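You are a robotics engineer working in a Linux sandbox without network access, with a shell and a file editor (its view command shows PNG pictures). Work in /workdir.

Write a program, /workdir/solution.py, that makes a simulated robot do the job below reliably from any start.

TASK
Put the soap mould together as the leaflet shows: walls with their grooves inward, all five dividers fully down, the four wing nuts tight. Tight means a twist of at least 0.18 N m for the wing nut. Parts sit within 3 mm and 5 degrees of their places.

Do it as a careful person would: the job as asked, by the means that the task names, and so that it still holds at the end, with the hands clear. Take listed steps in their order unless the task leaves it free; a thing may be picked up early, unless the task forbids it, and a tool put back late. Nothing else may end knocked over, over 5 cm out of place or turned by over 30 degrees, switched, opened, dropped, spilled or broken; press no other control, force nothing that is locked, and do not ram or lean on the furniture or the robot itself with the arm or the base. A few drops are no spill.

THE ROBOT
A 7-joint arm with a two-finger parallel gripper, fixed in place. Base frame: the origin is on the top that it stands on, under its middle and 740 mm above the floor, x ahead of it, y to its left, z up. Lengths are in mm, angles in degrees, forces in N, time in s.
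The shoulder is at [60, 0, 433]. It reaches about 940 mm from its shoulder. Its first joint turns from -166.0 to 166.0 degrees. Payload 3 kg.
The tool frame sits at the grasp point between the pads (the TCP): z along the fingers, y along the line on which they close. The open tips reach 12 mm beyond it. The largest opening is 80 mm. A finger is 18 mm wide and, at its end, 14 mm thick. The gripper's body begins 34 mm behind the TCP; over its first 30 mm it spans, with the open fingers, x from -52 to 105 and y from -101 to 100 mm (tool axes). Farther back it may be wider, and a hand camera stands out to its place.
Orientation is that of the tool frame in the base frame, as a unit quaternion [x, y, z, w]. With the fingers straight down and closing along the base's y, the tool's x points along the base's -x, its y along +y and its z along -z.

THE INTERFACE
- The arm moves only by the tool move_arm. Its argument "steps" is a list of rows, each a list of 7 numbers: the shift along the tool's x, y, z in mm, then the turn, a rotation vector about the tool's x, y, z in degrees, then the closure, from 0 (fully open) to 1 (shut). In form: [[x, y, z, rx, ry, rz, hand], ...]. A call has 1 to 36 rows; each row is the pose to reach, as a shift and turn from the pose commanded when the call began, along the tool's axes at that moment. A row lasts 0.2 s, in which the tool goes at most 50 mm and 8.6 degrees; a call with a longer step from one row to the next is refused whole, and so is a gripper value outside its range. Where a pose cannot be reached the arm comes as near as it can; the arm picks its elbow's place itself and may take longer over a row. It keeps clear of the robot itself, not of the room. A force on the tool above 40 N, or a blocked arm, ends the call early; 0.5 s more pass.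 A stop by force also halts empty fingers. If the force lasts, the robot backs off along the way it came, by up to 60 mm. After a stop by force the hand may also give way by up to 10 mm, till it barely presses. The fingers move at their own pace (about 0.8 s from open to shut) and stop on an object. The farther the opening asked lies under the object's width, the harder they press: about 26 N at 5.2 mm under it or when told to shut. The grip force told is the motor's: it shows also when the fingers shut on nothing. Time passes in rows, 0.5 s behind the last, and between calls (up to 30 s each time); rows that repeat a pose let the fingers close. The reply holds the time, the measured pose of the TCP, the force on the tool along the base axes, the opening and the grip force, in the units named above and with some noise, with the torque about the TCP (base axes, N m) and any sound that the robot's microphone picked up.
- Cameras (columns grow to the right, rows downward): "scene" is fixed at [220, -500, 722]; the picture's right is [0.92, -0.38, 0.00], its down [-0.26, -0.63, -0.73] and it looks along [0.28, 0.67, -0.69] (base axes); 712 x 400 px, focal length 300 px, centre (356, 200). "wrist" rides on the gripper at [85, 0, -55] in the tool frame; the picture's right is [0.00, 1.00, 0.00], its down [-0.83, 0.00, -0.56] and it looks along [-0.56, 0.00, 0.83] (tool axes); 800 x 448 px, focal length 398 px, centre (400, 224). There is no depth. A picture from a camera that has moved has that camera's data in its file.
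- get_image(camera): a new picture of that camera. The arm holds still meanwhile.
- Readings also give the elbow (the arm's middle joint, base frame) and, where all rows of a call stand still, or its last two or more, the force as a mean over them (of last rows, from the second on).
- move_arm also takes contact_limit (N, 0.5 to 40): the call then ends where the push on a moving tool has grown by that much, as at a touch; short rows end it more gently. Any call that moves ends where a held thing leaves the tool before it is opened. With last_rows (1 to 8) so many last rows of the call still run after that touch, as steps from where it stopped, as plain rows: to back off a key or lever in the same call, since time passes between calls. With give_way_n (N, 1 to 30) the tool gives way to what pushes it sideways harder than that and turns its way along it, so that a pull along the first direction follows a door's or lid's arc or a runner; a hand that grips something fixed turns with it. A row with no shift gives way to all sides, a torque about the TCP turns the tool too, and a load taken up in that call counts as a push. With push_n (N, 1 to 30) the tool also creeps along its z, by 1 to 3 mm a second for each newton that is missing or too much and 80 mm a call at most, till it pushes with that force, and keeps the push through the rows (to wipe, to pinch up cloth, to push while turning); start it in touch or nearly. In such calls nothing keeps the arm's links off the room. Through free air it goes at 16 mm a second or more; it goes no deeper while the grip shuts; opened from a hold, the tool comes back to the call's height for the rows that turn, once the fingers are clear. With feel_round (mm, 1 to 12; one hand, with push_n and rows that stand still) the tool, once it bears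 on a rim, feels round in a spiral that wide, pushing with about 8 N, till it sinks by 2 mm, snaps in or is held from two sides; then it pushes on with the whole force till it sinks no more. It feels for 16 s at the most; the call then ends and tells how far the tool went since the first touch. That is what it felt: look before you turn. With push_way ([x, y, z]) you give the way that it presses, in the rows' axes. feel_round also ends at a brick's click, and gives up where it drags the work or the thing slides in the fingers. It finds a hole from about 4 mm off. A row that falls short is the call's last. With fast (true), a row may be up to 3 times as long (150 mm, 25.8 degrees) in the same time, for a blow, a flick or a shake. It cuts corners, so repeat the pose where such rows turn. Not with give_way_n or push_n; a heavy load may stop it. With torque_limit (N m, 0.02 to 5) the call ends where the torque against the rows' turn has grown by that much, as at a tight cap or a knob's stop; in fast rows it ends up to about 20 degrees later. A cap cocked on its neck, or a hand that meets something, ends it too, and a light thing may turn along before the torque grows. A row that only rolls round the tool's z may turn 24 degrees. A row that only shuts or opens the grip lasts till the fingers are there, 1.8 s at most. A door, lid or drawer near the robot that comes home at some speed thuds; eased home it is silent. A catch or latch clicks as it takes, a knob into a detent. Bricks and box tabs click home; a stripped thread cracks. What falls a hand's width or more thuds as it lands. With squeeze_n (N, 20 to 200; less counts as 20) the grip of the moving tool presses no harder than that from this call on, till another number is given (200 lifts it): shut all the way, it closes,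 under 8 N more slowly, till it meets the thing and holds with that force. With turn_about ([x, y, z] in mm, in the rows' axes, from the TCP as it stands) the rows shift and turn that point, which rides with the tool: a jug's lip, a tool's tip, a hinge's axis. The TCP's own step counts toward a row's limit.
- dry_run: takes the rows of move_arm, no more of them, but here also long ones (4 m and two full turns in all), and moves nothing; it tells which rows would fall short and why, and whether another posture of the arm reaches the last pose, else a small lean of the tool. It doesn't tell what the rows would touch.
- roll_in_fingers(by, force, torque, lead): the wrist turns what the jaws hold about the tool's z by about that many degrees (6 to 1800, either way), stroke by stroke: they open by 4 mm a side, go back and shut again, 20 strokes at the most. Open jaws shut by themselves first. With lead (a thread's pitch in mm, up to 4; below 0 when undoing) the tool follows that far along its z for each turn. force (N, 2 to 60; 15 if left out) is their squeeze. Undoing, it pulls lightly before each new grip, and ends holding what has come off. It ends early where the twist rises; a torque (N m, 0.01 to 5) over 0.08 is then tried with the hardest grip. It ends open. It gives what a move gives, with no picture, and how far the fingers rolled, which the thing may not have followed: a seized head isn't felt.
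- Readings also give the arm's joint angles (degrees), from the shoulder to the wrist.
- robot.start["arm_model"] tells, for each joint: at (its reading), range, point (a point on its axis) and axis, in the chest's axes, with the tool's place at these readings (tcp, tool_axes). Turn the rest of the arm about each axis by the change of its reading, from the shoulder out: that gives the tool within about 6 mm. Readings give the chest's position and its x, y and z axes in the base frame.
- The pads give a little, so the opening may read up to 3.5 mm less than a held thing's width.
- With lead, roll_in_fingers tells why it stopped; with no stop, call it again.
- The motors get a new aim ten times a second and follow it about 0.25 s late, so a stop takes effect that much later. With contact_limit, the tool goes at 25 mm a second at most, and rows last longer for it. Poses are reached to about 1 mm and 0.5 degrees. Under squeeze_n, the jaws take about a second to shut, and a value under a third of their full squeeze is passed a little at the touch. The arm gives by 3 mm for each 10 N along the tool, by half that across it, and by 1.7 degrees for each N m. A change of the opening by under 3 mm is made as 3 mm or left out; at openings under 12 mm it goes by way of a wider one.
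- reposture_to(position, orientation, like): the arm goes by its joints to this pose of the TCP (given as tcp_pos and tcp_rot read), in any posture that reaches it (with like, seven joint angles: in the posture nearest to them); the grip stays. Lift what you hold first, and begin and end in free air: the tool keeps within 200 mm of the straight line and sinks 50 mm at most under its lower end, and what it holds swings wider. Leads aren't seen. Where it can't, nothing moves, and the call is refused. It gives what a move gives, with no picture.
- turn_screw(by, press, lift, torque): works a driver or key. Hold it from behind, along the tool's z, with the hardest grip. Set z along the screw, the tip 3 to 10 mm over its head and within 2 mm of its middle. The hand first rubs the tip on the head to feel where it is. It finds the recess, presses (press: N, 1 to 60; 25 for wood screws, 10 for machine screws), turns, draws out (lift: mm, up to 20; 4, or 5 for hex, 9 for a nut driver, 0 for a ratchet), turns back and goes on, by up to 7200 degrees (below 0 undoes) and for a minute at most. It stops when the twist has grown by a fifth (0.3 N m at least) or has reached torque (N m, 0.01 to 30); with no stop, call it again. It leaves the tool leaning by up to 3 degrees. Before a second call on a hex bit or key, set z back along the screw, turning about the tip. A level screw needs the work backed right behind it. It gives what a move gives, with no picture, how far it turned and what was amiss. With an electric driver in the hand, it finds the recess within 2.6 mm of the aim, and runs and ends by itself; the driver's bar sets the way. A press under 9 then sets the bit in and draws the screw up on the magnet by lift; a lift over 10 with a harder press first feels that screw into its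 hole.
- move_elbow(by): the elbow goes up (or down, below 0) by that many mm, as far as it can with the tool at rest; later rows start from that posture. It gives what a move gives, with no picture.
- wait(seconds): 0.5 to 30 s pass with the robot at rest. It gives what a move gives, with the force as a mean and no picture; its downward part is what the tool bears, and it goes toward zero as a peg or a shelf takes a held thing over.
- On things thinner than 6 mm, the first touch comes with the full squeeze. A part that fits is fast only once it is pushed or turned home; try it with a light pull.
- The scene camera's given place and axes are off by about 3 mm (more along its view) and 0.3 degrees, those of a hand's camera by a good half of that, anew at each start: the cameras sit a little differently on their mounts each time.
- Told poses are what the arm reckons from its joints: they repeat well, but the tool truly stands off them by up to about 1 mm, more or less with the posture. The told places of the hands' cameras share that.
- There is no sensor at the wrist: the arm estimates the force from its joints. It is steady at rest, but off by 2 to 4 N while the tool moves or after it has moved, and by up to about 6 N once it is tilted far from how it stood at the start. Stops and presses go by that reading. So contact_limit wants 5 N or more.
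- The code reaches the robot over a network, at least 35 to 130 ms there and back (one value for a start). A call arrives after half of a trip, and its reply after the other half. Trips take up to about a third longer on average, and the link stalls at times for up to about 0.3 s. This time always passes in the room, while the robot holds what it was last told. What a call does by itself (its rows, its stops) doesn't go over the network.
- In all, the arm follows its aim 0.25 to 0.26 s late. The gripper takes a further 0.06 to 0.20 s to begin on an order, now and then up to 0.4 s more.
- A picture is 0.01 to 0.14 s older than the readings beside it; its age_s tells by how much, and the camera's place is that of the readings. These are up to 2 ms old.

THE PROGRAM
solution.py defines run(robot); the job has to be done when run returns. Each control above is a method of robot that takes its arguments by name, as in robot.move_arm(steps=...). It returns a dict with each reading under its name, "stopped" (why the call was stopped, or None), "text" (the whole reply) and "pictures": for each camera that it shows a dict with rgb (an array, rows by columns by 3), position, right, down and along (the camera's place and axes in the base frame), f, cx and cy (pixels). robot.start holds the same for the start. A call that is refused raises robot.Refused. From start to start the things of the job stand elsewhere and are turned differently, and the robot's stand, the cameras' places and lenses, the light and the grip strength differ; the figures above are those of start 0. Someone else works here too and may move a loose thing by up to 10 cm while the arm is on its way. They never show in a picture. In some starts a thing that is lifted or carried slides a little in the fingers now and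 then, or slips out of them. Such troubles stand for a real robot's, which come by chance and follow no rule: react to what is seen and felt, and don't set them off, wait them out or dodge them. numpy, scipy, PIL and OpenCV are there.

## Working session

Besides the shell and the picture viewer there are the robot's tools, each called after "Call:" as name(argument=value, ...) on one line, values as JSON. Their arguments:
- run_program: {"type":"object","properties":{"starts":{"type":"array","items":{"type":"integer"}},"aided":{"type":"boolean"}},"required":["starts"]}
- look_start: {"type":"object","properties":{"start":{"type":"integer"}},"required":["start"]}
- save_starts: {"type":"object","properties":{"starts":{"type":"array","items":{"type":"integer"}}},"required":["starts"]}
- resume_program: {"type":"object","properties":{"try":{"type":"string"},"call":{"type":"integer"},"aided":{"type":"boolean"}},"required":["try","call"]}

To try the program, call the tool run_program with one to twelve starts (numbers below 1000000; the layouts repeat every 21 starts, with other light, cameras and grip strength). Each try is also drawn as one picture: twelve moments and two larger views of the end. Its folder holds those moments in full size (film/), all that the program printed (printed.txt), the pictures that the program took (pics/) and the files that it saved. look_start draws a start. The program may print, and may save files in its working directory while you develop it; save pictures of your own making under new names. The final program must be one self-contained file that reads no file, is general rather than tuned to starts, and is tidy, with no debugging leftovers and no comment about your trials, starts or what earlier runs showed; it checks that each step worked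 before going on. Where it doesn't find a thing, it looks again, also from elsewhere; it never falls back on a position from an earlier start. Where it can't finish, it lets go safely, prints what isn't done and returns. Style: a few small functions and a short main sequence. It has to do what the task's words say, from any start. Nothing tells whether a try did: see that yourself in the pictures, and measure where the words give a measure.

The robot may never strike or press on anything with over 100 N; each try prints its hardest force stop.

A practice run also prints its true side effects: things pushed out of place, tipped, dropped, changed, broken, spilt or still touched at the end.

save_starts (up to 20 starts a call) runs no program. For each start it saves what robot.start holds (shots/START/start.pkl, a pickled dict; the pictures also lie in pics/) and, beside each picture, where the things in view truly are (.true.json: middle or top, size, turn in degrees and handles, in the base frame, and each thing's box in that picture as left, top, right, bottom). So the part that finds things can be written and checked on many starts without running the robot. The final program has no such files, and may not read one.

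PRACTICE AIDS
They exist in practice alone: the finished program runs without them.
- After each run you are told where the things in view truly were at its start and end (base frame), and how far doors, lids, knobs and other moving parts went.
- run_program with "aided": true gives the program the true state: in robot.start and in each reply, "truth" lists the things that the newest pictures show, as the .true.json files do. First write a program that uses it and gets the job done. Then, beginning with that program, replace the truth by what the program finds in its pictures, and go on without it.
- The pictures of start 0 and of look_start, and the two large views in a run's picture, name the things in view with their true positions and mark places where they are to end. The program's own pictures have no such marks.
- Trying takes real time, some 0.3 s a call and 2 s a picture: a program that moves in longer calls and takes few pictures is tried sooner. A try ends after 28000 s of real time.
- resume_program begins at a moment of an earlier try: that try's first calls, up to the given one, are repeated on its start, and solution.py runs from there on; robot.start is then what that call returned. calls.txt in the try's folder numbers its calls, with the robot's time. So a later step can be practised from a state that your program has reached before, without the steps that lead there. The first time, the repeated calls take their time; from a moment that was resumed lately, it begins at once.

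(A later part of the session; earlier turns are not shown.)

```bash
cd /workdir; cat src/g_nuts.py src/h_main.py; cat show.py
```

```text
# ---------------------------------------------------------------- wing nuts

WING_TIPS = np.array([0.0, 0.0, 11.5])
WING_SPAN = 32.0


def tip_depth(tool):
    """How far the fingertips reach under the TCP."""
    return 12 * abs(tool[2, 2]) + 9 * abs(tool[2, 0])


def over_nut(point, ground, rotation):
    """The tool's pose, so turned, with its fingertips just off the ground and point well on its pads."""
    tool = shift(point[0], point[1], ground + 0.8 + tip_depth(rotation)) @ rotation
    level = unit(rotation[:3, 0] * (1, 1, 0))
    tools = [shift(*level * offset) @ tool for offset in np.arange(-12, 12.1, 0.5)]
    inside = np.array([carry(inv(tool), point) for tool in tools])
    return tools[np.argmax(np.minimum(9 - abs(inside[:, 0]), 12 - inside[:, 2]) - 0.1 * abs(inside[:, 0]))]


def touch_down(arm, goal, gap=0.7):
    """Lowers the tool onto what lies near goal's height, and lifts it off by gap."""
    arm.checked(arm.line(shift(z=12) @ goal, contact_limit=8))
    arm.line(shift(z=-4) @ goal, step=3, contact_limit=5)
    height = arm.pose[2, 3] - goal[2, 3] + gap
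    for attempt in range(5):
        arm.checked(arm.follow([shift(z=height + 2 + attempt / 3) @ goal, shift(z=height) @ goal]))
        if abs(arm.pose[2, 3] - goal[2, 3] - height) < 0.4:
            break
    log("touch", height, as_row(inv(goal) @ arm.pose))


def can_go(bench, tool, opening, but=None, also=()):
    return (bench.arm.chain.may_reach(tool) and bench.room(tool, opening, but, also, 2) > 1.5
            and bench.arm.reaches(shift(z=115) @ tool, tool))


def look_at_nut(bench, nut):
    """Measures the nut from close by."""
    others = [thing for thing in bench.things if thing is not nut]
    views = bench.look_round(nut.middle, 220, 3, nut)
    spots = specks(views, nut.middle, 40, nut.middle[2], others, 1)
    found, score = fit_nut(spots[0][0], views, others) if spots else (None, 0)
    log("nut", score, found and (found.middle - nut.middle, tilt(found.pose), found.pose[2, 0]), view=views[-1], things=[found or nut])
    if score < 0.33:
        raise Trouble("a wing nut is not where it was")
    nut.pose = found.pose


def upright_pinch(bench, nut):
    """The tool's pose that takes a standing nut by its wing tips beside the finished mould, or None."""
    also = [Thing(kind.shape, bench.base.pose @ seat) for kind in KINDS for seat in bench.free_seats(kind)]
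    tools = [shift(*carry(nut.pose, (0, 0, 15.5))) @ turn(z=heading(nut.pose) + yaw) @ DOWN for yaw in (90, -90)]
    tools.sort(key=lambda tool: -bench.room(tool, 44, nut, also))
    return next((tool for tool in tools if tilt(nut.pose) < 12 and can_go(bench, tool, 44, nut, also)), None)


def least_tilt(grip):
    """How near to upright a nut so held can come on the board, before the hand touches it."""
    return tilt(grip @ DOWN) - (35 if grip[2, 0] < 0 else 46)


def tip_pinches(nut, worst=180):
    """Tool poses that take a lying nut by its wing tips, those first that let it be stood up."""
    ground = BOARD_TOP if nut.middle[2] > 9 else 0.0
    ways = [turn(z=heading(nut.pose) + yaw) @ DOWN @ turn(y=lean) for yaw in (90, -90) for lean in range(-34, 48, 3)]
    ways = [(least_tilt(inv(nut.pose) @ way), way) for way in ways]
    for least, way in sorted(ways, key=lambda pair: max(pair[0], 22) + tilt(pair[1] @ DOWN) / 20):
        if least < worst and abs(nut.pose[2, 0]) < 0.26 and tilt(nut.pose) > 12:
            yield over_nut(carry(nut.pose, WING_TIPS), ground, way)


def other_pinches(nut):
    """Tool poses that take a nut across its boss or in any other way."""
    ground = BOARD_TOP if nut.middle[2] > 9 else 0.0
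    for lean, yaw in itertools.product((0, 15, -15), (0, 180, 25, 205, -25, 155, 50, 230, -50, 130, 90, -90)):
        yield over_nut(carry(nut.pose, (0, 0, 6)), ground, turn(z=heading(nut.pose) + yaw) @ DOWN @ turn(y=lean))


def nut_spots(bench):
    """Free places on the board, turned with their x axis outward."""
    spots = [bench.board @ shift(x, y) @ turn(z=90) for y in (185, 155) for x in sorted(range(-300, 301, 30), key=abs)]
    return [shift(*spot[:2, 3]) @ turn(z=heading(spot)) for spot in spots
            if all(other.shape.depth(carry(inv(other.pose), spot[None, :3, 3]))[0] > 45 for other in bench.things)]


def standing_place(bench, nut):
    """A pose for the held nut from which it drops onto its foot, on a spot where it can be taken again; or None."""
    grip, side, spots = bench.held.grip, np.sign(nut.pose[2, 1]), nut_spots(bench)
    for angle in range(0, 41, 4):
        rest = resting(NUT, turn(x=side * angle), BOARD_TOP + 1.5)
        tool = rest @ grip
        if min(tool[2, 3] - tip_depth(tool), carry(tool, HAND.corners)[:, 2].min() - 1) > BOARD_TOP + 1:
            for yaw, spot in itertools.product((90, -90, 60, 120, -60, -120, 30, 150, -30, -150, 0, 180), spots):
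                place = spot @ turn(z=yaw)
                if can_go(bench, place @ tool, 46) and upright_pinch(bench, Thing(NUT, place @ shift(z=BOARD_TOP))) is not None:
                    return place @ rest
    return None


def lying_place(bench, nut, by_tips):
    """A pose for the held nut on a free spot, where the hand can lean well over it next time."""
    grip, spots = bench.held.grip, nut_spots(bench)
    rotation = turn(z=-np.degrees(np.arctan2(nut.pose[1, 2], nut.pose[0, 2]))) @ shift(*-nut.pose[:3, 3]) @ nut.pose
    flat = resting(NUT, turn(z=90) @ turn(x=99))
    for choosy, angle in itertools.product((True, False), (tilt(nut.pose) - 99, 20, 0) if by_tips else (0,)):
        rest = resting(NUT, turn(y=-angle) @ rotation, BOARD_TOP + 1.5)
        rest = shift(z=max(BOARD_TOP + 1.5 + tip_depth(rest @ grip) - (rest @ grip)[2, 3], 0)) @ rest
        for yaw, spot in itertools.product((0, 30, -30, 60, -60, 90, -90, 120, -120, 180), spots):
            place = spot @ turn(z=yaw)
            if can_go(bench, place @ rest @ grip, 46):
                if not choosy or any(can_go(bench, tool, 52) for tool in tip_pinches(Thing(NUT, place @ flat), 25)):
                    return place @ rest
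    raise Trouble("no free spot for a wing nut")


def pinch(bench, nut, tool, on_ground):
    """Takes the nut up with the tool at that pose."""
    arm, before = bench.arm, nut.pose
    arm.jaws(44)
    arm.travel(shift(z=115) @ tool)
    arm.checked(arm.line(shift(z=45) @ tool))
    view = arm.look()
    score = fit(nut, [view], (1.5, 1.5, 1.5, 1, 1, 1), bench.things)
    log("again", score, as_row(inv(before) @ nut.pose), view=view, things=[nut])
    if score < 0.33:
        raise Trouble("a wing nut is not where it was")
    tool = shift(*(nut.middle - carry(before, NUT.middle))[:2]) @ tool
    if on_ground:
        touch_down(arm, tool)
    else:
        arm.checked(arm.line(tool, contact_limit=8))
    arm.jaws(0)
    log("pinched", arm.opening, arm.reply["grip_force"])
    if arm.opening < 2:
        raise Trouble("the fingers missed a wing nut")
    bench.loose.remove(nut)
    bench.held = Held(NUT, inv(nut.pose) @ arm.pose)
    arm.checked(arm.follow(straight(arm.aim, shift(z=15) @ tool, 5) + straight(shift(z=15) @ tool, shift(z=115) @ tool)))


def see_nut(bench):
    """Measures how a nut sits that is held by its wing tips; returns the picture and the nut in it."""
    arm, held = bench.arm, bench.held
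    view = arm.look()
    guesses = [Thing(NUT, view.tool @ inv(held.grip) @ shift(*WING_TIPS) @ turn(x=angle) @ shift(*-WING_TIPS))
               for angle in (0, 15, -15, 35, -35)]
    nut, score = ranked(guesses, [view], (2, 3, 3, 15, 5, 5), reaches=(10, 8, 6, 4, 3, 2, 2))[0]
    log("held nut", score, as_row(held.grip @ inv(view.tool) @ nut.pose), view=view, things=[nut])
    if score < 0.4 or arm.opening < WING_SPAN - 4:
        raise Trouble("a wing nut has slipped in the fingers")
    held.grip = inv(nut.pose) @ view.tool
    return view, nut


def set_down(bench, pose):
    """Lowers the held thing to that pose and lets go; it is loose again."""
    arm, held = bench.arm, bench.held
    tool = pose @ held.grip
    arm.travel(shift(z=115) @ tool)
    arm.checked(arm.line(shift(z=15) @ tool, contact_limit=8))
    arm.line(tool, step=3, contact_limit=5)
    arm.jaws(arm.opening + 16)
    bench.held = None
    bench.loose.append(Thing(held.shape, pose))
    arm.checked(arm.line(shift(z=115) @ tool))
    return bench.loose[-1]


def turn_up(bench, nut):
    """Takes a nut and sets it down on a free spot, standing if the hand can lean far enough."""
    tools = itertools.chain(tip_pinches(nut), other_pinches(nut))
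    tool = next((tool for tool in tools if can_go(bench, tool, 44, nut)), None)
    if tool is None:
        raise Trouble("no way to grip a wing nut")
    log("pick", tilt(tool @ DOWN), least_tilt(inv(nut.pose) @ tool))
    pinch(bench, nut, tool, True)
    by_tips = bench.arm.opening > WING_SPAN - 4
    pose = standing_place(bench, nut) if by_tips else None
    pose = lying_place(bench, nut, by_tips) if pose is None else pose
    log("set down", tilt(pose), tilt(pose @ bench.held.grip @ DOWN), carry(inv(bench.board), pose[:3, 3]))
    return set_down(bench, pose)


def stand_nut(bench, nut):
    """Turns the nut until it stands where it can be taken from above; returns it with that pose of the tool."""
    for _ in range(6):
        look_at_nut(bench, nut)
        tool = upright_pinch(bench, nut)
        if tool is not None:
            return nut, tool
        nut = turn_up(bench, nut)
    raise Trouble("a wing nut does not stand up")


def stand_nuts(bench):
    """Stands the nuts up while the walls are not yet in the hand's way."""
    if len(bench.nuts) < len(STUDS):
        raise Trouble("a wing nut is missing")
    for nut in sorted(bench.nuts, key=lambda nut: -carry(inv(bench.board), nut.middle)[1]):
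        if upright_pinch(bench, nut) is None:
            stand_nut(bench, nut)


# ---------------------------------------------------------------- screwing

STROKE_END = 30.0
GRIP_HEIGHT = 15.5


class Spindle:
    """Poses of the tool on a stud's axis, by the angle that the arm's last joint has turned."""

    def __init__(self, bench, stud):
        self.arm, self.place = bench.arm, carry(bench.base.pose, (*stud, WALL_HEIGHT + GRIP_HEIGHT))
        self.side, self.angle = bearing(self.place), STROKE_END - 180

    def pose(self, angle):
        return shift(*self.place) @ turn(z=self.side - angle) @ DOWN

    def spin(self, angle, step, **options):
        """Turns the tool to that angle at the height where it is."""
        angles = np.linspace(self.angle, angle, int(abs(angle - self.angle) / step) + 2)[1:]
        rise = shift(z=self.arm.aim[2, 3] - self.place[2])
        stopped = self.arm.follow([rise @ self.pose(between) for between in angles], **options)
        middle = (self.angle + angle) / 2
        self.angle = middle + as_row(inv(self.pose(middle)) @ self.arm.pose)[5]
        return stopped


def start_nut(bench, stud):
    """Sets the held nut over the stud and starts it on the thread."""
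    arm, held = bench.arm, bench.held
    spindle = Spindle(bench, stud)
    yaw = heading(spindle.pose(spindle.angle) @ inv(held.grip)) - heading(bench.base.pose)
    seat = shift(*stud) @ turn(z=yaw)
    for attempt in range(5):
        hover(bench, seat, STUD_HEIGHT + 8, see_nut)
        top = bench.base.pose @ shift(z=STUD_HEIGHT) @ seat @ held.grip
        tries = arm.settle(shift(z=3) @ top, tolerance=0.3)
        stopped = arm.line(shift(z=-9) @ top, step=2, contact_limit=6)
        log("stud", tries, stopped, as_row(inv(top) @ arm.pose), arm.force)
        if arm.pose[2, 3] < top[2, 3] - 3.5:
            break
    else:
        raise Trouble("a wing nut does not go on its stud")
    nut = arm.pose @ inv(held.grip)
    arm.follow([nut @ turn(z=-angle) @ held.grip for angle in range(8, 161, 8)], push_n=4)
    log("started", (inv(top) @ arm.pose)[:3, 3], arm.force, arm.opening)
    bench.held = None
    bench.seated.append((NUT, inv(bench.base.pose) @ arm.pose @ inv(held.grip)))
    arm.jaws(44)
    arm.checked(arm.line(shift(z=30) @ arm.aim))


def nut_on(bench, stud):
    """Looks at the nut on a stud; returns its pose on the base."""
    arm, spindle = bench.arm, Spindle(bench, stud)
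    if norm(arm.pose[:2, 3] - spindle.place[:2]) > 10:
        arm.travel(shift(z=40) @ spindle.pose(0))
    view = arm.look()
    bench.seated = [(shape, pose) for shape, pose in bench.seated if shape is not NUT or norm(pose[:2, 3] - stud) > 10]
    bench.refit_mould([view])
    guesses = [Thing(NUT, bench.base.pose @ shift(*stud, WALL_HEIGHT + height) @ turn(z=yaw))
               for height in (0, 3.5, 7) for yaw in range(0, 180, 15)]
    nut, score = ranked(guesses, [view], (0.5, 0.5, 3, 1, 1, 15), bench.mould, (8, 6, 4, 3, 2, 2))[0]
    log("nut on", score, as_row(inv(bench.base.pose @ shift(*stud, WALL_HEIGHT)) @ nut.pose), view=view, things=bench.mould + [nut])
    if score < 0.33:
        raise Trouble("a wing nut is not on its stud")
    bench.seated.append((NUT, inv(bench.base.pose) @ nut.pose))
    return bench.seated[-1][1]


def feels_tight(spindle):
    """Turns on in small steps, until the twist is clearly high or clearly low."""
    twists = []
    while spindle.angle < STROKE_END + 70:
        spindle.spin(spindle.angle + 4, 5)
        twists.append(spindle.arm.reply["torque"][2])
        if len(twists) > 1 and (np.mean(twists[-2:]) < 0.17 or np.mean(twists[-2:]) > 0.6):
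            break
        if len(twists) > 3 and np.mean(twists[-4:]) > 0.42:
            break
    log("twists", np.array(twists), spindle.arm.opening)
    return len(twists) > 1 and np.mean(twists[-2:]) > 0.33


def tighten(bench, stud):
    """Screws the nut down by half turns, with the fingers across its boss and between its wings."""
    arm, nut = bench.arm, nut_on(bench, stud)
    spindle = Spindle(bench, stud)
    phase = (spindle.side - heading(bench.base.pose @ nut) - STROKE_END) % 180 + STROKE_END - 180
    arm.travel(shift(z=30) @ spindle.pose(phase), 0)
    arm.checked(arm.line(spindle.pose(phase), contact_limit=8))
    spindle.angle = phase
    for stroke in range(24):
        arm.jaws(0)
        if not 9 < arm.opening < 16:
            raise Trouble("the fingers missed a wing nut on its stud")
        tight = False
        while not tight and spindle.angle < STROKE_END - 2:
            tight = spindle.spin(STROKE_END, 10, torque_limit=0.35) and feels_tight(spindle)
        arm.jaws(42)
        if tight:
            log("tight", stroke)
            return arm.checked(arm.line(shift(z=30) @ arm.aim))
        arm.checked(spindle.spin(spindle.angle - 180, 22))
    raise Trouble("a wing nut does not get tight")


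def fasten(bench, stud):
    """Puts a wing nut on the stud and tightens it."""
    if not any(shape is NUT and norm(pose[:2, 3] - stud) < 10 for shape, pose in bench.seated):
        if not bench.nuts:
            raise Trouble("a wing nut is missing")
        place = carry(bench.base.pose, (*stud, 0))
        pinch(bench, *stand_nut(bench, min(bench.nuts, key=lambda nut: norm(nut.middle - place))), False)
        start_nut(bench, stud)
    tighten(bench, stud)
    if nut_on(bench, stud)[2, 3] > WALL_HEIGHT + 2:
        raise Trouble("a wing nut is not down on the wall")


# ---------------------------------------------------------------- the job

def free_place(bench):
    """A pose at which the held thing can be set down on the board, the right way up."""
    held = bench.held
    if held.shape is NUT:
        return lying_place(bench, Thing(NUT, bench.arm.pose @ inv(held.grip)), False)
    for y, x, yaw in itertools.product((150, 120, 180, 30), sorted(range(-300, 301, 30), key=abs), (0, 180, 90, -90)):
        part = Thing(held.shape, bench.board @ shift(x, y) @ turn(z=yaw))
        inside = (abs(carry(inv(bench.board) @ part.pose, held.shape.corners)[:, :2] - (0, 55)) < (355, 155)).all()
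        if inside and all(not near(part, other, 15) or distance(part, other) > 15 for other in bench.things):
            if can_go(bench, part.pose @ held.grip, 40):
                return part.pose
    raise Trouble("no free spot for a part")


def let_go(bench):
    """Frees the hand and lifts it clear."""
    arm = bench.arm
    if bench.held and arm.opening > 1:
        log("STILL HELD")
        set_down(bench, free_place(bench))
    bench.held = None
    arm.jaws(max(arm.opening + 12, 80 * (1 - arm.closure)))
    arm.line(lifted(arm.pose, 190))


def persist(bench, step, *arguments):
    """Does a step; after a mishap it looks over the bench and begins the step anew."""
    for attempt in range(4):
        try:
            if attempt:
                let_go(bench)
                survey(bench)
            return step(bench, *arguments)
        except Trouble as trouble:
            log("TROUBLE", step.__name__, trouble, bench.arm.reply["time"], bench.arm.pose[:3, 3], bench.arm.opening)
            last = trouble
    raise last


def run(robot):
    bench = Bench(Arm(robot))
    try:
        find_base(bench)
        survey(bench)
        persist(bench, stand_nuts)
        for kind in KINDS:
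            while bench.free_seats(kind):
                persist(bench, place, kind)
        for stud in (STUDS[0], STUDS[3], STUDS[1], STUDS[2]):
            persist(bench, fasten, stud)
        print("The mould is together.")
    except Trouble as trouble:
        print(f"Not done: {trouble}.")
    let_go(bench)
from dev import *
d=sys.argv[1]; fs=sorted(glob.glob(f'runs/{d}*/v*.pkl')); sel=[int(x) for x in sys.argv[4:]] or range(1,len(fs)+1)
ims=[]
for k in sel:
    v,ts=load(fs[k-1]); im=overlay(v,ts[-1:],int(sys.argv[2]),int(sys.argv[3]) or None,others=ts[:-1]); cv2.putText(im,os.path.basename(fs[k-1])[:-4],(5,15),0,.5,(0,255,255),1); ims.append(im)
sheet(ims,min(len(ims),max(1,1600//ims[0].shape[1])))
```

View /workdir/start0/pics/000_scene.png

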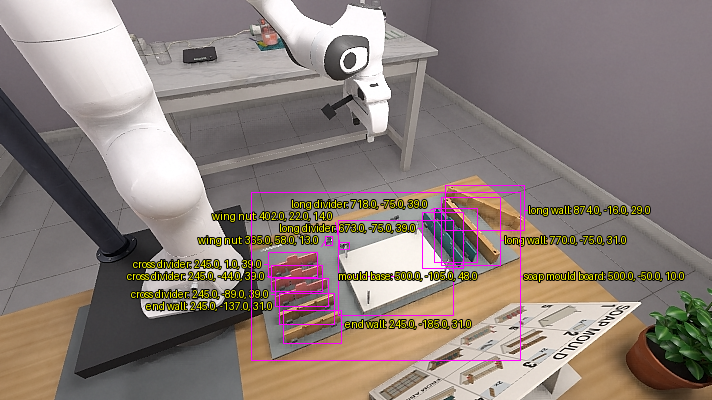

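```bash
cd /workdir; ls runs | tail -16; for s in 26 31 33 35; do echo == $s; tail -4 runs/035_start$s/log.txt; tail -5 runs/035_start$s/calls.txt | cut -c1-260; done
```

```text
030_start11
031_start11
032_start11
033_start11
034_start11
035_start21
035_start22
035_start24
035_start25
035_start26
035_start28
035_start29
035_start30
035_start31
035_start33
035_start35
== 26
[97] mould 0.47 [-0.37 -1.32 -1.04 -0.    0.04 -0.28]
stud 0 stopped in row 6 [ 0.18  0.28  7.01 -0.17  0.13  0.16] [-0.4 -1.4  1. ]
started [-0.1  -0.03  7.51] [-2.1 -1.9  6.6] 30.60
[98] nut on 0.62 [-0.84 -0.1   6.18  0.16 -0.5  83.31]
772 1476.1 s move_arm
773 1478.5 s move_arm
774 1479.7 s move_arm
775 1486.0 s move_arm
776 1487.6 s move_arm
== 31
[75] mould 0.61 [-0.16  0.11 -0.24 -0.01 -0.03  0.01]
stud 2 stopped in row 7 [-0.32  0.17  6.95  0.08 -0.12  0.15] [-1.1 -0.8  1.2]
started [-1.45  0.06  7.43] [-7.3 -1.2  5. ] 30.40
[76] nut on 0.69 [ -1.6   -0.3    6.5    0.09  -0.48 105.52]
514 965.5 s move_arm
515 967.8 s move_arm
516 969.0 s move_arm
517 973.4 s move_arm
518 975.0 s move_arm
== 33
stud 1 stopped in row 6 [-0.1   0.13  7.56  0.26  0.09  0.06] [-0.5  0.9 -0.5]
started [-0.11  0.12  8.06] [-0.1 -1.8  6.1] 30.70
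[105] nut on 0.70 [ -1.    -1.08   6.21  -0.12  -0.63 110.  ]
twists [0.02 0.02] 12.50
856 1643.5 s move_arm
857 1645.9 s move_arm
858 1647.2 s move_arm
859 1651.6 s move_arm
860 1653.2 s move_arm
== 35
[101] mould 0.54 [-0.12 -0.05 -0.16 -0.02  0.01  0.06]
stud 3 stopped in row 7 [-1.21  0.02  7.09 -0.27  0.09  0.05] [-2.2 -2.4 -0.9]
started [-0.72 -0.09  8.48] [-12.2  -4.8   5.7] 30.80
[102] nut on 0.62 [ -1.4   -0.01   6.12   0.19  -0.77 100.65]
765 1481.8 s move_arm
766 1484.3 s move_arm
767 1485.9 s move_arm
768 1490.3 s move_arm
769 1491.7 s move_arm
```

```bash
cd /workdir; for s in 28 29 30 33 35; do echo == $s; grep -E "^(\[[0-9]+\] )?(nut |pick|again|touch|pinched|set down|TROUBLE|STILL)" runs/035_start$s/log.txt | grep -v "nut on" | awk '/TROUBLE/{print p4; print p3; print p2; print p1; print; next} {p4=p3;p3=p2;p2=p1;p1=$0}' | cut -c1-200; done
```

```text
== 28
pick 31.00 21.59
[6] again 0.70 [-0.41  0.79  2.59 -0.14  0.1   0.18]
touch 0.18 [ 0.29  0.06 -0.03 -0.21  0.18  0.27]
pinched 0.00 29.70
TROUBLE stand_nuts the fingers missed a wing nut 200.80 [416.  383.5  27.7] 0.00
[11] again 0.65 [ 0.31  1.29  0.49  0.97  0.04 -0.55]
touch 0.20 [-0.02 -0.1   0.11 -0.08 -0.03 -0.05]
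pinched 30.20 37.90
set down 28.00 33.26 [178.01 188.46   4.59]
TROUBLE stand_nuts the arm was stopped: stopped in row 12: the held thing left the tool; the commanded pose is now the measured one 405.40 [708.7 387.6 144.9] 0.00
[93] again 0.65 [-0.62  0.42  1.91 -0.53  0.02  0.01]
pinched 30.60 38.10
[98] nut 0.66 (array([ 1.12,  0.46, -0.45]), np.float64(0.3741754666730853), np.float64(-0.006526382736026993))
[99] again 0.11 [-0.39  1.49 -0.85 -0.36  0.16 -0.27]
TROUBLE fasten a wing nut is not where it was 1902.80 [250.7 384.   69.1] 42.50
== 29
[8] again 0.68 [ 0.18  1.18  0.18  1.12 -0.03 -0.11]
touch 0.44 [-0.57  0.21 -0.13  0.06  0.18 -0.44]
pinched 30.40 41.80
set down 99.00 16.89 [ 30.   176.61   9.58]
TROUBLE stand_nuts the arm was stopped: stopped in row 9: the held thing left the tool; the commanded pose is now the measured one 239.60 [426.3 337.1 150.6] 0.00
pinched 29.90 41.90
set down 24.00 33.76 [-270.    188.46    4.36]
[13] nut 0.61 (array([-0.47,  3.84, -3.2 ]), np.float64(0.6632362094148404), np.float64(-0.007851563694591356))
[14] nut 0.63 (array([-0.05, -0.13, -0.41]), np.float64(86.25321461803145), np.float64(0.4131076020484674))
TROUBLE stand_nuts no way to grip a wing nut 439.30 [377.6 268.  142.9] 45.90
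set down 24.00 33.76 [-270.    188.46    4.36]
[13] nut 0.61 (array([-0.47,  3.84, -3.2 ]), np.float64(0.6632362094148404), np.float64(-0.007851563694591356))
[14] nut 0.63 (array([-0.05, -0.13, -0.41]), np.float64(86.25321461803145), np.float64(0.4131076020484674))
[15] nut 0.64 (array([ 0.3 , -0.12, -0.5 ]), np.float64(86.07389196204079), np.float64(0.3865936326188292))
TROUBLE stand_nuts no way to grip a wing nut 520.10 [439.7 300.7 142.7] 79.90
[13] nut 0.61 (array([-0.47,  3.84, -3.2 ]), np.float64(0.6632362094148404), np.float64(-0.007851563694591356))
[14] nut 0.63 (array([-0.05, -0.13, -0.41]), np.float64(86.25321461803145), np.float64(0.4131076020484674))
[15] nut 0.64 (array([ 0.3 , -0.12, -0.5 ]), np.float64(86.07389196204079), np.float64(0.3865936326188292))
[16] nut 0.55 (array([ 0.08, -0.22, -2.04]), np.float64(87.2255699219736), np.float64(0.2661783240609104))
TROUBLE stand_nuts no way to grip a wing nut 603.70 [377.6 268.2 143.1] 79.90
== 30
[12] again 0.59 [-0.23  0.86 -0.35  0.12 -0.05  0.09]
touch 1.20 [ 0.92 -0.27 -1.19  0.26 -0.36 -0.21]
pinched 29.80 41.90
set down 28.00 33.76 [-180.    181.01    4.5 ]
TROUBLE stand_nuts the arm was stopped: stopped in row 17: the held thing left the tool; the commanded pose is now the measured one 330.20 [330.8 393.6 143.8] 0.00
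touch 1.20 [ 0.92 -0.27 -1.19  0.26 -0.36 -0.21]
pinched 29.80 41.90
set down 28.00 33.76 [-180.    181.01    4.5 ]
[13] nut 0.18 (array([24.25, 30.09,  4.88]), np.float64(138.7002285072773), np.float64(0.37222913459251145))
TROUBLE stand_nuts a wing nut is not where it was 428.30 [483.  677.2 134.7] 79.60
== 33
[12] again 0.72 [ 0.15  0.66  0.29 -0.17 -0.26 -0.09]
touch 0.02 [-0.14 -0.54  0.31  0.15  0.11  0.02]
pinched 30.40 28.90
set down 20.00 45.56 [-210.    187.91    3.69]
TROUBLE stand_nuts the arm was stopped: stopped in row 5: the held thing left the tool; the commanded pose is now the measured one 327.00 [344.1 339.  152.4] 0.00
touch 0.12 [-0.46  0.07 -0.19  0.21 -0.35 -0.09]
pinched 30.70 28.70
set down 36.00 46.00 [-300.    190.      5.37]
[20] nut 0.57 (array([ 0.16,  6.64, -4.41]), np.float64(0.7884122671446314), np.float64(-0.007333959948759761))
TROUBLE place the arm was stopped: stopped in row 8: the held thing left the tool; the commanded pose is now the measured one 771.90 [768.2 175.6 154.4] 0.00
== 35
pick 31.00 21.08
[9] again 0.63 [ 0.4   0.87  2.26  0.75 -0.58 -1.17]
touch -0.02 [ 0.26  0.35 -0.01 -0.37 -0.02 -0.35]
pinched 10.90 26.00
TROUBLE stand_nuts the arm was stopped: stopped in row 3: the held thing left the tool; the commanded pose is now the measured one 274.20 [394.3 334.2  33.3] 0.00
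[20] again 0.52 [-0.01  0.24  0.33 -0.75 -0.03  0.23]
touch -0.18 [-0.07  0.21  0.6   0.14  0.13 -0.08]
pinched 30.40 26.00
set down 24.00 32.21 [-210.    158.46    4.22]
TROUBLE stand_nuts the arm was stopped: stopped in row 12: the held thing left the tool; the commanded pose is now the measured one 595.20 [468.8 338.7 160. ] 0.00
pinched 30.40 25.90
set down 24.00 31.43 [-210.    158.46    4.22]
[27] nut 0.56 (array([-0.08,  3.24, -3.69]), np.float64(0.35087990856015383), np.float64(0.004876720379909561))
[28] nut 0.18 (array([ 8.97, -5.55,  2.13]), np.float64(177.41470230398275), np.float64(-0.03417883453441459))
TROUBLE stand_nuts a wing nut is not where it was 846.50 [107.4 227.9 138.5] 46.40
touch -0.27 [-0.18 -0.32  0.64 -0.08 -0.02  0.09]
pinched 30.60 26.50
set down 36.00 33.80 [  2.5  189.33   5.54]
[31] nut 0.59 (array([ 2.07,  4.07, -4.43]), np.float64(0.5442097154332859), np.float64(-0.00022859598508557846))
TROUBLE place the arm was stopped: stopped in row 7: the held thing left the tool; the commanded pose is now the measured one 1154.30 [722.  175.5 133.2] 0.00
```

```bash
cd /workdir; for s in 21 22 24 25 26 28 29 30 31 33 35; do echo == $s; awk '/^pick/{p=$2" "$3} /^touch/{t=$2} /^pinched/{ if(p!="") {printf "pick %s touch %s open %s | ", p,t,$2; p=""; f=1}} /^set down/{print "OK " $3,$4; f=0} /TROUBLE/{print "T:" substr($0,9,70)}' runs/035_start$s/log.txt; done
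```

```text
== 21
pick 15.00 100.65 touch -0.22 open 13.90 | OK 142.14 15.07
pick 41.00 20.84 touch 0.14 open 30.40 | OK 24.00 33.84
pick 47.00 35.10 touch 0.13 open 30.40 | OK 36.00 34.35
pick 5.00 76.00 touch 0.36 open 30.40 | OK 99.00 23.35
pick 47.00 33.19 touch 0.13 open 30.40 | OK 36.00 33.73
pick 32.00 31.03 touch 0.25 open 30.40 | OK 36.00 31.73
T:fasten a wing nut is not where it was 966.40 [354.7  80.   68.2] 42.20
pick 15.00 -32.02 touch 0.28 open 11.90 | OK 0.61 15.00
pick 0.00 -45.25 touch 0.50 open 12.50 | OK 0.37 0.23
== 22
pick 0.00 95.66 touch 1.20 open 13.90 | OK 142.11 0.36
pick 44.00 19.87 touch 1.02 open 30.00 | OK 24.00 31.63
pick 13.00 38.51 touch 1.48 open 30.00 | OK 40.00 46.70
T:stand_nuts no way to grip a wing nut 268.00 [ 828.1 -188.8  143.7] 46.
T:stand_nuts no way to grip a wing nut 352.40 [ 769.6 -202.2  143.3] 79.
T:stand_nuts no way to grip a wing nut 434.90 [ 805.2 -265.8  143.3] 79.
T:stand_nuts no way to grip a wing nut 520.20 [ 769.3 -202.2  142.8] 79.
== 24
pick 0.00 46.36 touch 8.30 open 8.60 | OK 93.02 0.41
pick 44.00 20.14 touch 0.52 open 30.30 | OK 24.00 31.69
pick 44.00 19.99 touch 0.42 open 30.30 | OK 20.00 35.16
pick 4.00 66.25 touch 0.20 open 30.60 | OK 99.00 13.72
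pick 44.00 19.43 touch 0.22 open 30.40 | OK 24.00 31.74
pick 38.00 107.63 touch 0.40 open 30.60 | OK 115.55 38.09
pick 47.00 34.80 touch 0.43 open 30.60 | OK 36.00 34.29
T:fasten a wing nut does not go on its stud 1231.80 [ 522.1 -348.5  102.
== 25
pick 47.00 37.43 touch 0.63 open 30.60 | OK 36.00 35.12
pick 7.00 45.43 touch 0.39 open 30.20 | OK 99.00 8.03
pick 44.00 19.98 touch 0.22 open 30.40 | OK 24.00 31.48
pick 38.00 25.73 touch 27.50 open 0.00 | T:stand_nuts the fingers missed a wing nut 307.90 [420.5 448.   53.9] 0.
T:stand_nuts the arm fell short of a pose 329.80 [500.8 374.2 423.9] 79.
pick 38.00 26.73 touch 19.60 open 0.00 | T:stand_nuts the fingers missed a wing nut 433.40 [420.7 448.9  45.1] 0.
pick 38.00 27.40 touch 0.30 open 30.20 | OK 28.00 34.06
pick 20.00 57.91 touch 0.35 open 30.60 | OK 99.00 3.73
pick 44.00 20.09 touch 0.12 open 30.20 | OK 24.00 31.84
T:place the long divider does not go in 912.10 [512.8 264.3  97. ] 3.00
== 26
pick 22.00 31.98 touch 0.90 open 30.30 | OK 32.00 44.74
pick 47.00 34.28 touch 0.73 open 30.60 | OK 36.00 34.08
pick 1.00 51.51 touch 0.64 open 30.30 | OK 99.00 1.57
pick 44.00 19.71 touch 0.62 open 30.30 | OK 20.00 35.21
pick 10.00 60.43 touch 0.42 open 30.60 | OK 99.00 7.36
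pick 44.00 19.34 touch 0.52 open 30.30 | OK 24.00 31.68
T:place the long wall does not go in 541.50 [556.8  17.2 125.3] 18.00
== 28
pick 0.00 107.01 touch 0.60 open 13.70 | OK 141.83 0.36
pick 34.00 19.16 touch 0.32 open 6.50 | OK 98.71 33.80
pick 31.00 21.59 touch 0.18 open 0.00 | T:stand_nuts the fingers missed a wing nut 200.80 [416.  383.5  27.7] 0.
pick 47.00 35.03 touch 0.53 open 30.20 | OK 36.00 33.99
pick 38.00 24.71 touch 0.20 open 30.20 | OK 28.00 33.26
T:stand_nuts the arm was stopped: stopped in row 12: the held thing left
pick 31.00 21.04 touch 0.38 open 14.00 | OK 98.36 31.01
pick 34.00 19.34 touch 0.32 open 29.90 | OK 20.00 45.34
pick 31.00 21.01 touch 0.28 open 10.40 | OK 98.40 30.91
pick 34.00 20.08 touch 0.42 open 6.50 | OK 98.77 34.00
pick 44.00 20.25 touch 0.42 open 30.20 | OK 24.00 31.62
pick 31.00 21.66 touch 0.28 open 6.80 | OK 98.44 31.32
pick 31.00 21.67 touch 0.48 open 6.50 | OK 98.55 30.61
pick 31.00 21.27 touch 0.38 open 29.90 | OK 20.00 47.81
T:fasten a wing nut is not where it was 1902.80 [250.7 384.   69.1] 42.5
== 29
pick 47.00 34.55 touch -0.07 open 30.40 | OK 36.00 34.43
pick 44.00 20.15 touch -0.18 open 29.90 | OK 24.00 31.54
pick 1.00 68.65 touch 0.44 open 30.40 | OK 99.00 16.89
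T:stand_nuts the arm was stopped: stopped in row 9: the held thing left 
pick 2.00 61.25 touch -0.01 open 29.90 | OK 99.00 1.61
pick 41.00 21.97 touch -0.06 open 29.90 | OK 24.00 33.76
T:stand_nuts no way to grip a wing nut 439.30 [377.6 268.  142.9] 45.90
T:stand_nuts no way to grip a wing nut 520.10 [439.7 300.7 142.7] 79.90
T:stand_nuts no way to grip a wing nut 603.70 [377.6 268.2 143.1] 79.90
== 30
pick 0.00 46.42 touch 8.80 open 8.40 | OK 91.94 0.11
pick 44.00 19.63 touch 1.02 open 30.00 | OK 20.00 35.07
pick 31.00 21.63 touch 0.68 open 29.80 | OK 20.00 47.52
pick 0.00 70.95 touch 1.00 open 14.10 | OK 116.84 0.11
pick 38.00 25.78 touch 1.20 open 29.80 | OK 28.00 33.76
T:stand_nuts the arm was stopped: stopped in row 17: the held thing left
T:stand_nuts a wing nut is not where it was 428.30 [483.  677.2 134.7] 7
== 31
pick 47.00 36.60 touch 0.33 open 30.40 | OK 36.00 35.57
pick 41.00 21.43 touch 0.14 open 30.00 | OK 24.00 33.75
pick 1.00 69.41 touch 0.54 open 30.40 | OK 99.00 16.70
pick 47.00 34.66 touch 0.23 open 30.40 | OK 36.00 34.04
pick 5.00 57.88 touch 0.56 open 30.00 | OK 99.00 4.53
pick 44.00 19.53 touch 0.42 open 30.00 | OK 20.00 35.41
T:fasten a wing nut is not where it was 791.00 [473.1 385.6  67.9] 44.10
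pick 0.00 -33.84 touch 0.30 open 12.20 | OK 0.77 0.16
== 33
pick 31.00 21.59 touch 0.18 open 30.40 | OK 20.00 47.42
pick 31.00 40.44 touch 0.18 open 30.70 | OK 40.00 45.21
pick 0.00 -34.53 touch 0.10 open 12.50 | OK 0.60 0.11
pick 15.00 62.14 touch 0.18 open 8.90 | OK 97.35 15.12
pick 34.00 19.22 touch 0.02 open 30.40 | OK 20.00 45.56
T:stand_nuts the arm was stopped: stopped in row 5: the held thing left 
pick 41.00 41.04 touch -0.06 open 30.70 | OK 99.00 22.90
pick 47.00 34.11 touch -0.07 open 30.70 | OK 36.00 33.88
pick 34.00 36.61 touch 0.12 open 30.70 | OK 36.00 46.00
T:place the arm was stopped: stopped in row 8: the held thing left the t
== 35
pick 0.00 106.53 touch 0.10 open 14.20 | OK 141.75 0.00
pick 31.00 21.62 touch -0.22 open 30.40 | OK 98.64 30.99
pick 41.00 22.02 touch -0.16 open 30.40 | OK 24.00 34.05
pick 31.00 21.08 touch -0.02 open 10.90 | T:stand_nuts the arm was stopped: stopped in row 3: the held thing left 
pick 31.00 21.07 touch -0.02 open 11.20 | OK 98.40 30.82
pick 31.00 21.08 touch 0.08 open 12.20 | OK 98.63 31.10
pick 29.00 35.23 touch -0.06 open 30.40 | OK 40.00 31.28
pick 32.00 49.52 touch -0.45 open 30.80 | OK 99.00 14.19
pick 44.00 21.68 touch -0.18 open 30.40 | OK 24.00 32.21
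T:stand_nuts the arm was stopped: stopped in row 12: the held thing left
pick 22.00 31.04 touch 0.20 open 30.40 | OK 99.09 21.68
pick 0.00 64.21 touch -0.00 open 13.30 | OK 99.05 0.11
pick 44.00 19.54 touch -0.18 open 30.40 | OK 24.00 31.43
T:stand_nuts a wing nut is not where it was 846.50 [107.4 227.9 138.5] 4
pick 47.00 34.11 touch -0.27 open 30.60 | OK 36.00 33.80
T:place the arm was stopped: stopped in row 7: the held thing left the t
```

```bash
cd /workdir; for s in 21 22 24 25 26 28 29 30 31 33 35; do awk -v s=$s '/^pick/{p=$2" "$3} / again /{sub(/.*again /,""); a=$0} /^touch/{t=$2} /^pinched/{ if(p!="") {print p,"|",a,"| touch",t,"open",$2,"s"s; p=""}}' runs/035_start$s/log.txt; done | sort -n | awk '$1>20' | cut -c1-110
```

```text
22.00 31.04 | 0.65 [-0.29  1.01  1.18 -0.05  0.54 -0.34] | touch 0.20 open 30.40 s35
22.00 31.98 | 0.67 [-0.03 -0.09  0.51 -1.12 -0.89 -1.69] | touch 0.90 open 30.30 s26
29.00 35.23 | 0.61 [ 0.19  0.83 -0.5  -0.34 -0.18  0.04] | touch -0.06 open 30.40 s35
31.00 21.01 | 0.66 [-0.56  0.62  1.5   0.39 -0.06  0.22] | touch 0.28 open 10.40 s28
31.00 21.04 | 0.69 [-0.07  0.35  1.77  0.35  0.02  0.4 ] | touch 0.38 open 14.00 s28
31.00 21.07 | 0.56 [ 0.27  0.98  1.91  0.35 -0.02 -0.55] | touch -0.02 open 11.20 s35
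31.00 21.08 | 0.63 [ 0.09  0.99  1.95  0.59 -0.18 -0.93] | touch 0.08 open 12.20 s35
31.00 21.08 | 0.63 [ 0.4   0.87  2.26  0.75 -0.58 -1.17] | touch -0.02 open 10.90 s35
31.00 21.27 | 0.71 [-0.    0.89  1.69  0.26  0.49  0.55] | touch 0.38 open 29.90 s28
31.00 21.59 | 0.69 [ 0.16  0.63  0.65  0.08 -0.22 -0.47] | touch 0.18 open 30.40 s33
31.00 21.59 | 0.70 [-0.41  0.79  2.59 -0.14  0.1   0.18] | touch 0.18 open 0.00 s28
31.00 21.62 | 0.56 [-0.02  0.87  1.99 -0.09  0.65  0.85] | touch -0.22 open 30.40 s35
31.00 21.63 | 0.71 [-0.27 -0.96  0.18 -0.18  0.67 -0.8 ] | touch 0.68 open 29.80 s30
31.00 21.66 | 0.71 [-0.23  0.28  1.79 -0.25 -0.25 -0.08] | touch 0.28 open 6.80 s28
31.00 21.67 | 0.69 [-0.47  0.64  1.34 -0.09  0.11  1.07] | touch 0.48 open 6.50 s28
31.00 40.44 | 0.65 [-0.01  0.26  0.3  -1.28  0.15  0.09] | touch 0.18 open 30.70 s33
32.00 31.03 | 0.59 [ 0.04  0.58  0.19  0.71 -0.82  0.48] | touch 0.25 open 30.40 s21
32.00 49.52 | 0.47 [ 0.26  1.55 -0.73  0.33  0.25 -0.47] | touch -0.45 open 30.80 s35
34.00 19.16 | 0.74 [-0.    0.79  2.37 -0.49 -0.28  0.98] | touch 0.32 open 6.50 s28
34.00 19.22 | 0.72 [ 0.15  0.66  0.29 -0.17 -0.26 -0.09] | touch 0.02 open 30.40 s33
34.00 19.34 | 0.71 [-0.52  0.75  1.62 -0.52 -0.14 -0.77] | touch 0.32 open 29.90 s28
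34.00 20.08 | 0.69 [ 0.09  0.69  1.8  -1.39  0.44 -0.84] | touch 0.42 open 6.50 s28
34.00 36.61 | 0.66 [ 0.15  0.31  0.02 -0.71  0.13 -0.04] | touch 0.12 open 30.70 s33
38.00 107.63 | 0.68 [ 0.11  0.32 -0.09 -0.07 -0.16  0.17] | touch 0.40 open 30.60 s24
38.00 24.71 | 0.65 [ 0.31  1.29  0.49  0.97  0.04 -0.55] | touch 0.20 open 30.20 s28
38.00 25.73 | 0.54 [ 0.27  0.33  0.24  0.17 -0.36 -0.36] | touch 27.50 open 0.00 s25
38.00 25.78 | 0.59 [-0.23  0.86 -0.35  0.12 -0.05  0.09] | touch 1.20 open 29.80 s30
38.00 26.73 | 0.55 [ 0.68  0.44  0.1  -0.6  -0.39 -0.26] | touch 19.60 open 0.00 s25
38.00 27.40 | 0.54 [-0.04  0.14 -0.16 -1.03  0.43  0.4 ] | touch 0.30 open 30.20 s25
41.00 20.84 | 0.71 [-0.33  1.91  0.61  1.52  0.08  0.36] | touch 0.14 open 30.40 s21
41.00 21.43 | 0.64 [-0.17  0.47 -0.16  0.93 -0.22 -0.26] | touch 0.14 open 30.00 s31
41.00 21.97 | 0.70 [ 0.04  0.73 -0.04  0.68 -0.12  0.16] | touch -0.06 open 29.90 s29
41.00 22.02 | 0.52 [-0.65  0.95  0.31  0.95 -0.41 -0.2 ] | touch -0.16 open 30.40 s35
41.00 41.04 | 0.60 [ 0.08  0.67 -0.56  0.12 -0.13  0.1 ] | touch -0.06 open 30.70 s33
44.00 19.34 | 0.62 [-0.57  0.76 -0.02  0.68  0.19 -0.35] | touch 0.52 open 30.30 s26
44.00 19.43 | 0.62 [-0.06  0.29 -0.14  0.57 -0.24 -0.39] | touch 0.22 open 30.40 s24
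44.00 19.53 | 0.65 [-0.54  1.11  0.15  0.61 -0.47  0.29] | touch 0.42 open 30.00 s31
44.00 19.54 | 0.49 [-0.42  0.71 -0.22  0.21  1.13 -0.05] | touch -0.18 open 30.40 s35
44.00 19.63 | 0.68 [ 0.07 -0.05  0.07  0.26  0.4  -0.21] | touch 1.02 open 30.00 s30
44.00 19.71 | 0.64 [-0.35  0.39 -0.17  0.35  0.44  0.33] | touch 0.62 open 30.30 s26
44.00 19.87 | 0.72 [-0.41  1.64  0.95  0.36  0.09  0.05] | touch 1.02 open 30.00 s22
44.00 19.98 | 0.57 [-0.14  0.55 -0.33  0.13 -0.64  0.58] | touch 0.22 open 30.40 s25
44.00 19.99 | 0.56 [-0.27  0.33  0.18 -0.09  0.52  0.22] | touch 0.42 open 30.30 s24
44.00 20.09 | 0.55 [-0.72  0.19  0.1   0.04  0.46  0.23] | touch 0.12 open 30.20 s25
44.00 20.14 | 0.64 [-0.16  0.62  0.14  0.07  0.04 -0.48] | touch 0.52 open 30.30 s24
44.00 20.15 | 0.72 [-0.01  0.74  0.66 -0.02 -0.15 -0.05] | touch -0.18 open 29.90 s29
44.00 20.25 | 0.61 [-0.36  1.6   0.76  0.19  0.78 -0.39] | touch 0.42 open 30.20 s28
44.00 21.68 | 0.52 [-0.01  0.24  0.33 -0.75 -0.03  0.23] | touch -0.18 open 30.40 s35
47.00 33.19 | 0.53 [ 0.65  1.64  0.33  1.18 -0.42  0.11] | touch 0.13 open 30.40 s21
47.00 34.11 | 0.39 [ 0.24  1.75 -0.23  0.68 -0.2  -0.05] | touch -0.27 open 30.60 s35
47.00 34.11 | 0.50 [-0.27  0.59 -0.21  0.66 -0.02  0.14] | touch -0.07 open 30.70 s33
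47.00 34.28 | 0.51 [-0.41  0.89 -0.15  0.47 -0.22 -0.2 ] | touch 0.73 open 30.60 s26
47.00 34.55 | 0.58 [ 0.14  1.37  0.13  0.54 -0.36  0.36] | touch -0.07 open 30.40 s29
47.00 34.66 | 0.54 [ 0.09  1.18 -0.73  0.39 -0.22 -0.02] | touch 0.23 open 30.40 s31
47.00 34.80 | 0.50 [-0.15  1.21 -0.51  0.17 -0.44 -0.23] | touch 0.43 open 30.60 s24
47.00 35.03 | 0.55 [ 0.64  1.81  0.11 -0.02  0.11 -0.37] | touch 0.53 open 30.20 s28
47.00 35.10 | 0.51 [-0.04  1.74  0.13 -0.11  0.25 -0.01] | touch 0.13 open 30.40 s21
47.00 36.60 | 0.56 [ 0.21  1.53 -0.61  0.05 -0.09  0.21] | touch 0.33 open 30.40 s31
47.00 37.43 | 0.45 [-0.25  0.79 -0.49 -1.4   0.58  0.05] | touch 0.63 open 30.60 s25
```

```bash
cd /workdir; grep -n -B6 -A3 "fingers missed" runs/035_start25/log.txt | cut -c1-220; ls runs/035_start25 | head -20; cat runs/035_start25/printed.txt | tail -30; grep -n -B14 -A22 "does not go in" runs/035_start25/log.txt | cut -c1-200
```

```text
31-[8] nut 0.57 (array([ 2.18, -2.96, -3.6 ]), np.float64(0.5759131559043038), np.float64(-0.002356699464823122))
32-[9] nut 0.51 (array([ 0.86, -1.23, -0.65]), np.float64(98.71582509164708), np.float64(-0.16303568643667268))
33-pick 38.00 25.73
34-[10] again 0.54 [ 0.27  0.33  0.24  0.17 -0.36 -0.36]
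35-touch 27.50 [ 18.39  -0.31 -23.58  -0.26  -0.15  -0.07]
36-pinched 0.00 17.80
37:TROUBLE stand_nuts the fingers missed a wing nut 307.90 [420.5 448.   53.9] 0.00
38-TROUBLE stand_nuts the arm fell short of a pose 329.80 [500.8 374.2 423.9] 79.80
39-follow 0.70 [497.88 279.38  28.02   0.02  -0.08  45.01]
40-found long wall [(np.float64(0.78), 0, 268.0, 27.0, 22.0), (np.float64(0.7), 0, 344.0, 60.0, 22.0)]
--
48-speck 0.53 [-105.89  129.87    4.76] 117.14
49-[11] nut 0.48 (array([ 0.27, -0.01, -0.07]), np.float64(99.71012744390646), np.float64(-0.16956262109293024))
50-pick 38.00 26.73
51-[12] again 0.55 [ 0.68  0.44  0.1  -0.6  -0.39 -0.26]
52-touch 19.60 [ 13.6   -0.45 -16.28  -0.41  -0.44  -0.04]
53-pinched 0.00 23.30
54:TROUBLE stand_nuts the fingers missed a wing nut 433.40 [420.7 448.9  45.1] 0.00
55-follow 0.70 [497.9  279.41  27.73  -0.05   0.06  44.96]
56-found long wall [(np.float64(0.77), 0, 268.0, 27.0, 22.0), (np.float64(0.7), 0, 344.0, 60.0, 22.0)]
57-found end wall [(np.float64(0.63), 0, -258.0, -82.0, 22.0), (np.float64(0.61), 0, -258.0, -34.0, 22.0)]
calls.txt
film
film.png
log.txt
pics
printed.txt
solution.py
v001_nut.pkl
v002_again.pkl
v003_nut.pkl
v004_nut.pkl
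v005_again.pkl
v006_nut.pkl
v007_again.pkl
v008_nut.pkl
v009_nut.pkl
v010_again.pkl
v011_nut.pkl
v012_again.pkl
v013_nut.pkl
The mould is together.
125-down 0 stopped in row 2 [  1.46   0.33 -20.87  -0.09  -0.21   0.02] [-0.3  2.  -0.8]
126-[51] held 0.62 [-0.24  0.02  0.5   0.04 -6.75 -0.01]
127-[52] mould 0.65 [0.18 0.11 0.21 0.   0.   0.04]
128-[53] held 0.64 [-0.23 -0.06 -0.76  0.01 -1.51  0.09]
129-[54] mould 0.64 [-0.11 -0.16 -0.23  0.01  0.03  0.02]
130-down 2 stopped in row 2 [  4.7   -0.24 -20.38   0.03   0.16   0.06] [-1.3  2.5  0.2]
131-[55] held 0.63 [  0.98  -0.2   -1.61  -0.03 -10.99   0.18]
132-[56] mould 0.66 [-0.14 -0.08  0.12  0.    0.    0.  ]
133-[57] held 0.62 [ 0.55 -0.08 -0.69 -0.05 -0.11  0.06]
134-[58] mould 0.58 [-0.07  0.21 -0.15 -0.    0.03 -0.03]
135-down 2 stopped in row 2 [ 12.99  -1.   -31.36  -0.05  -1.67  -0.02] [-0.4  2.6 -1.2]
136-[59] held 0.66 [ 0.12 -0.01 -2.37 -0.05 -3.45 -0.07]
137-[60] mould 0.58 [-0.01 -0.19 -0.03  0.01 -0.03 -0.02]
138-down 0 stopped in row 2 [ 16.57  -0.13 -31.85  -0.16  -1.91  -0.25] [ 0.4  2.7 -1.7]
139:TROUBLE place the long divider does not go in 912.10 [512.8 264.3  97. ] 3.00
140-STILL HELD
141-follow 0.57 [497.64 279.52  27.65   0.25   0.02  44.83]
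142-found long wall []
143-found end wall []
144-found long divider [(np.float64(0.55), 1, 216.0, 27.0, 30.0), (np.float64(0.4), 1, 124.0, 150.0, 31.0)]
145-found cross divider [(np.float64(0.51), 0, -257.0, 105.0, 32.0), (np.float64(0.46), 1, -256.0, 15.0, 33.0), (np.float64(0.46), 1, -258.0, 61.0, 30.0)]
146-mount [-1.21 -1.5   1.3   0.03 -0.08  0.12] [497.56 280.28  27.45   0.18   0.11  45.02]
147-speck 0.63 [  2.51 191.01   4.74] 0.26
148-speck 0.61 [-87.31 184.96   4.76] 0.80
149-speck 0.60 [206.85 186.75   4.69] 0.38
150-speck 0.59 [-177.83  182.45    4.78] 1.06
151-[61] pregrasp long divider 0.73 [-0.28 -0.47  0.1   0.03 -0.02 -0.14]
152-closed 3.00 29.80 [-1.   2.2  1.1] [ 0.55 -0.26 -0.39  0.06 -0.1   0.14]
153-[62] held 0.57 [-0.35 -0.23 -0.01 -0.17 -0.05  0.19]
154-[63] held 0.57 [-0.02  0.47  0.31 -0.3   0.25 -0.44]
155-[64] mould 0.61 [-0.81 -0.56  0.84 -0.11 -0.09 -0.16]
156-down 2 None [-1.51 -0.05 -0.21  0.11 -0.04 -0.32] [-1.5  0.5  6.5]
157-[65] seated 0.75 [-0.08 -0.55  2.23  0.07  0.29 -0.02] 2.73
158-[66] pregrasp long divider 0.74 [-0.37  0.03  0.23  0.04 -0.01 -0.07]
159-closed 3.00 29.90 [1.1 0.2 0.8] [ 0.04 -0.15 -0.69  0.23  0.08  0.  ]
160-[67] held 0.56 [ 0.63  0.06 -0.09 -0.61 -0.05  0.01]
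161-[68] held 0.52 [ 0.77 -0.28 -1.34  0.4  -0.17  0.13]
```

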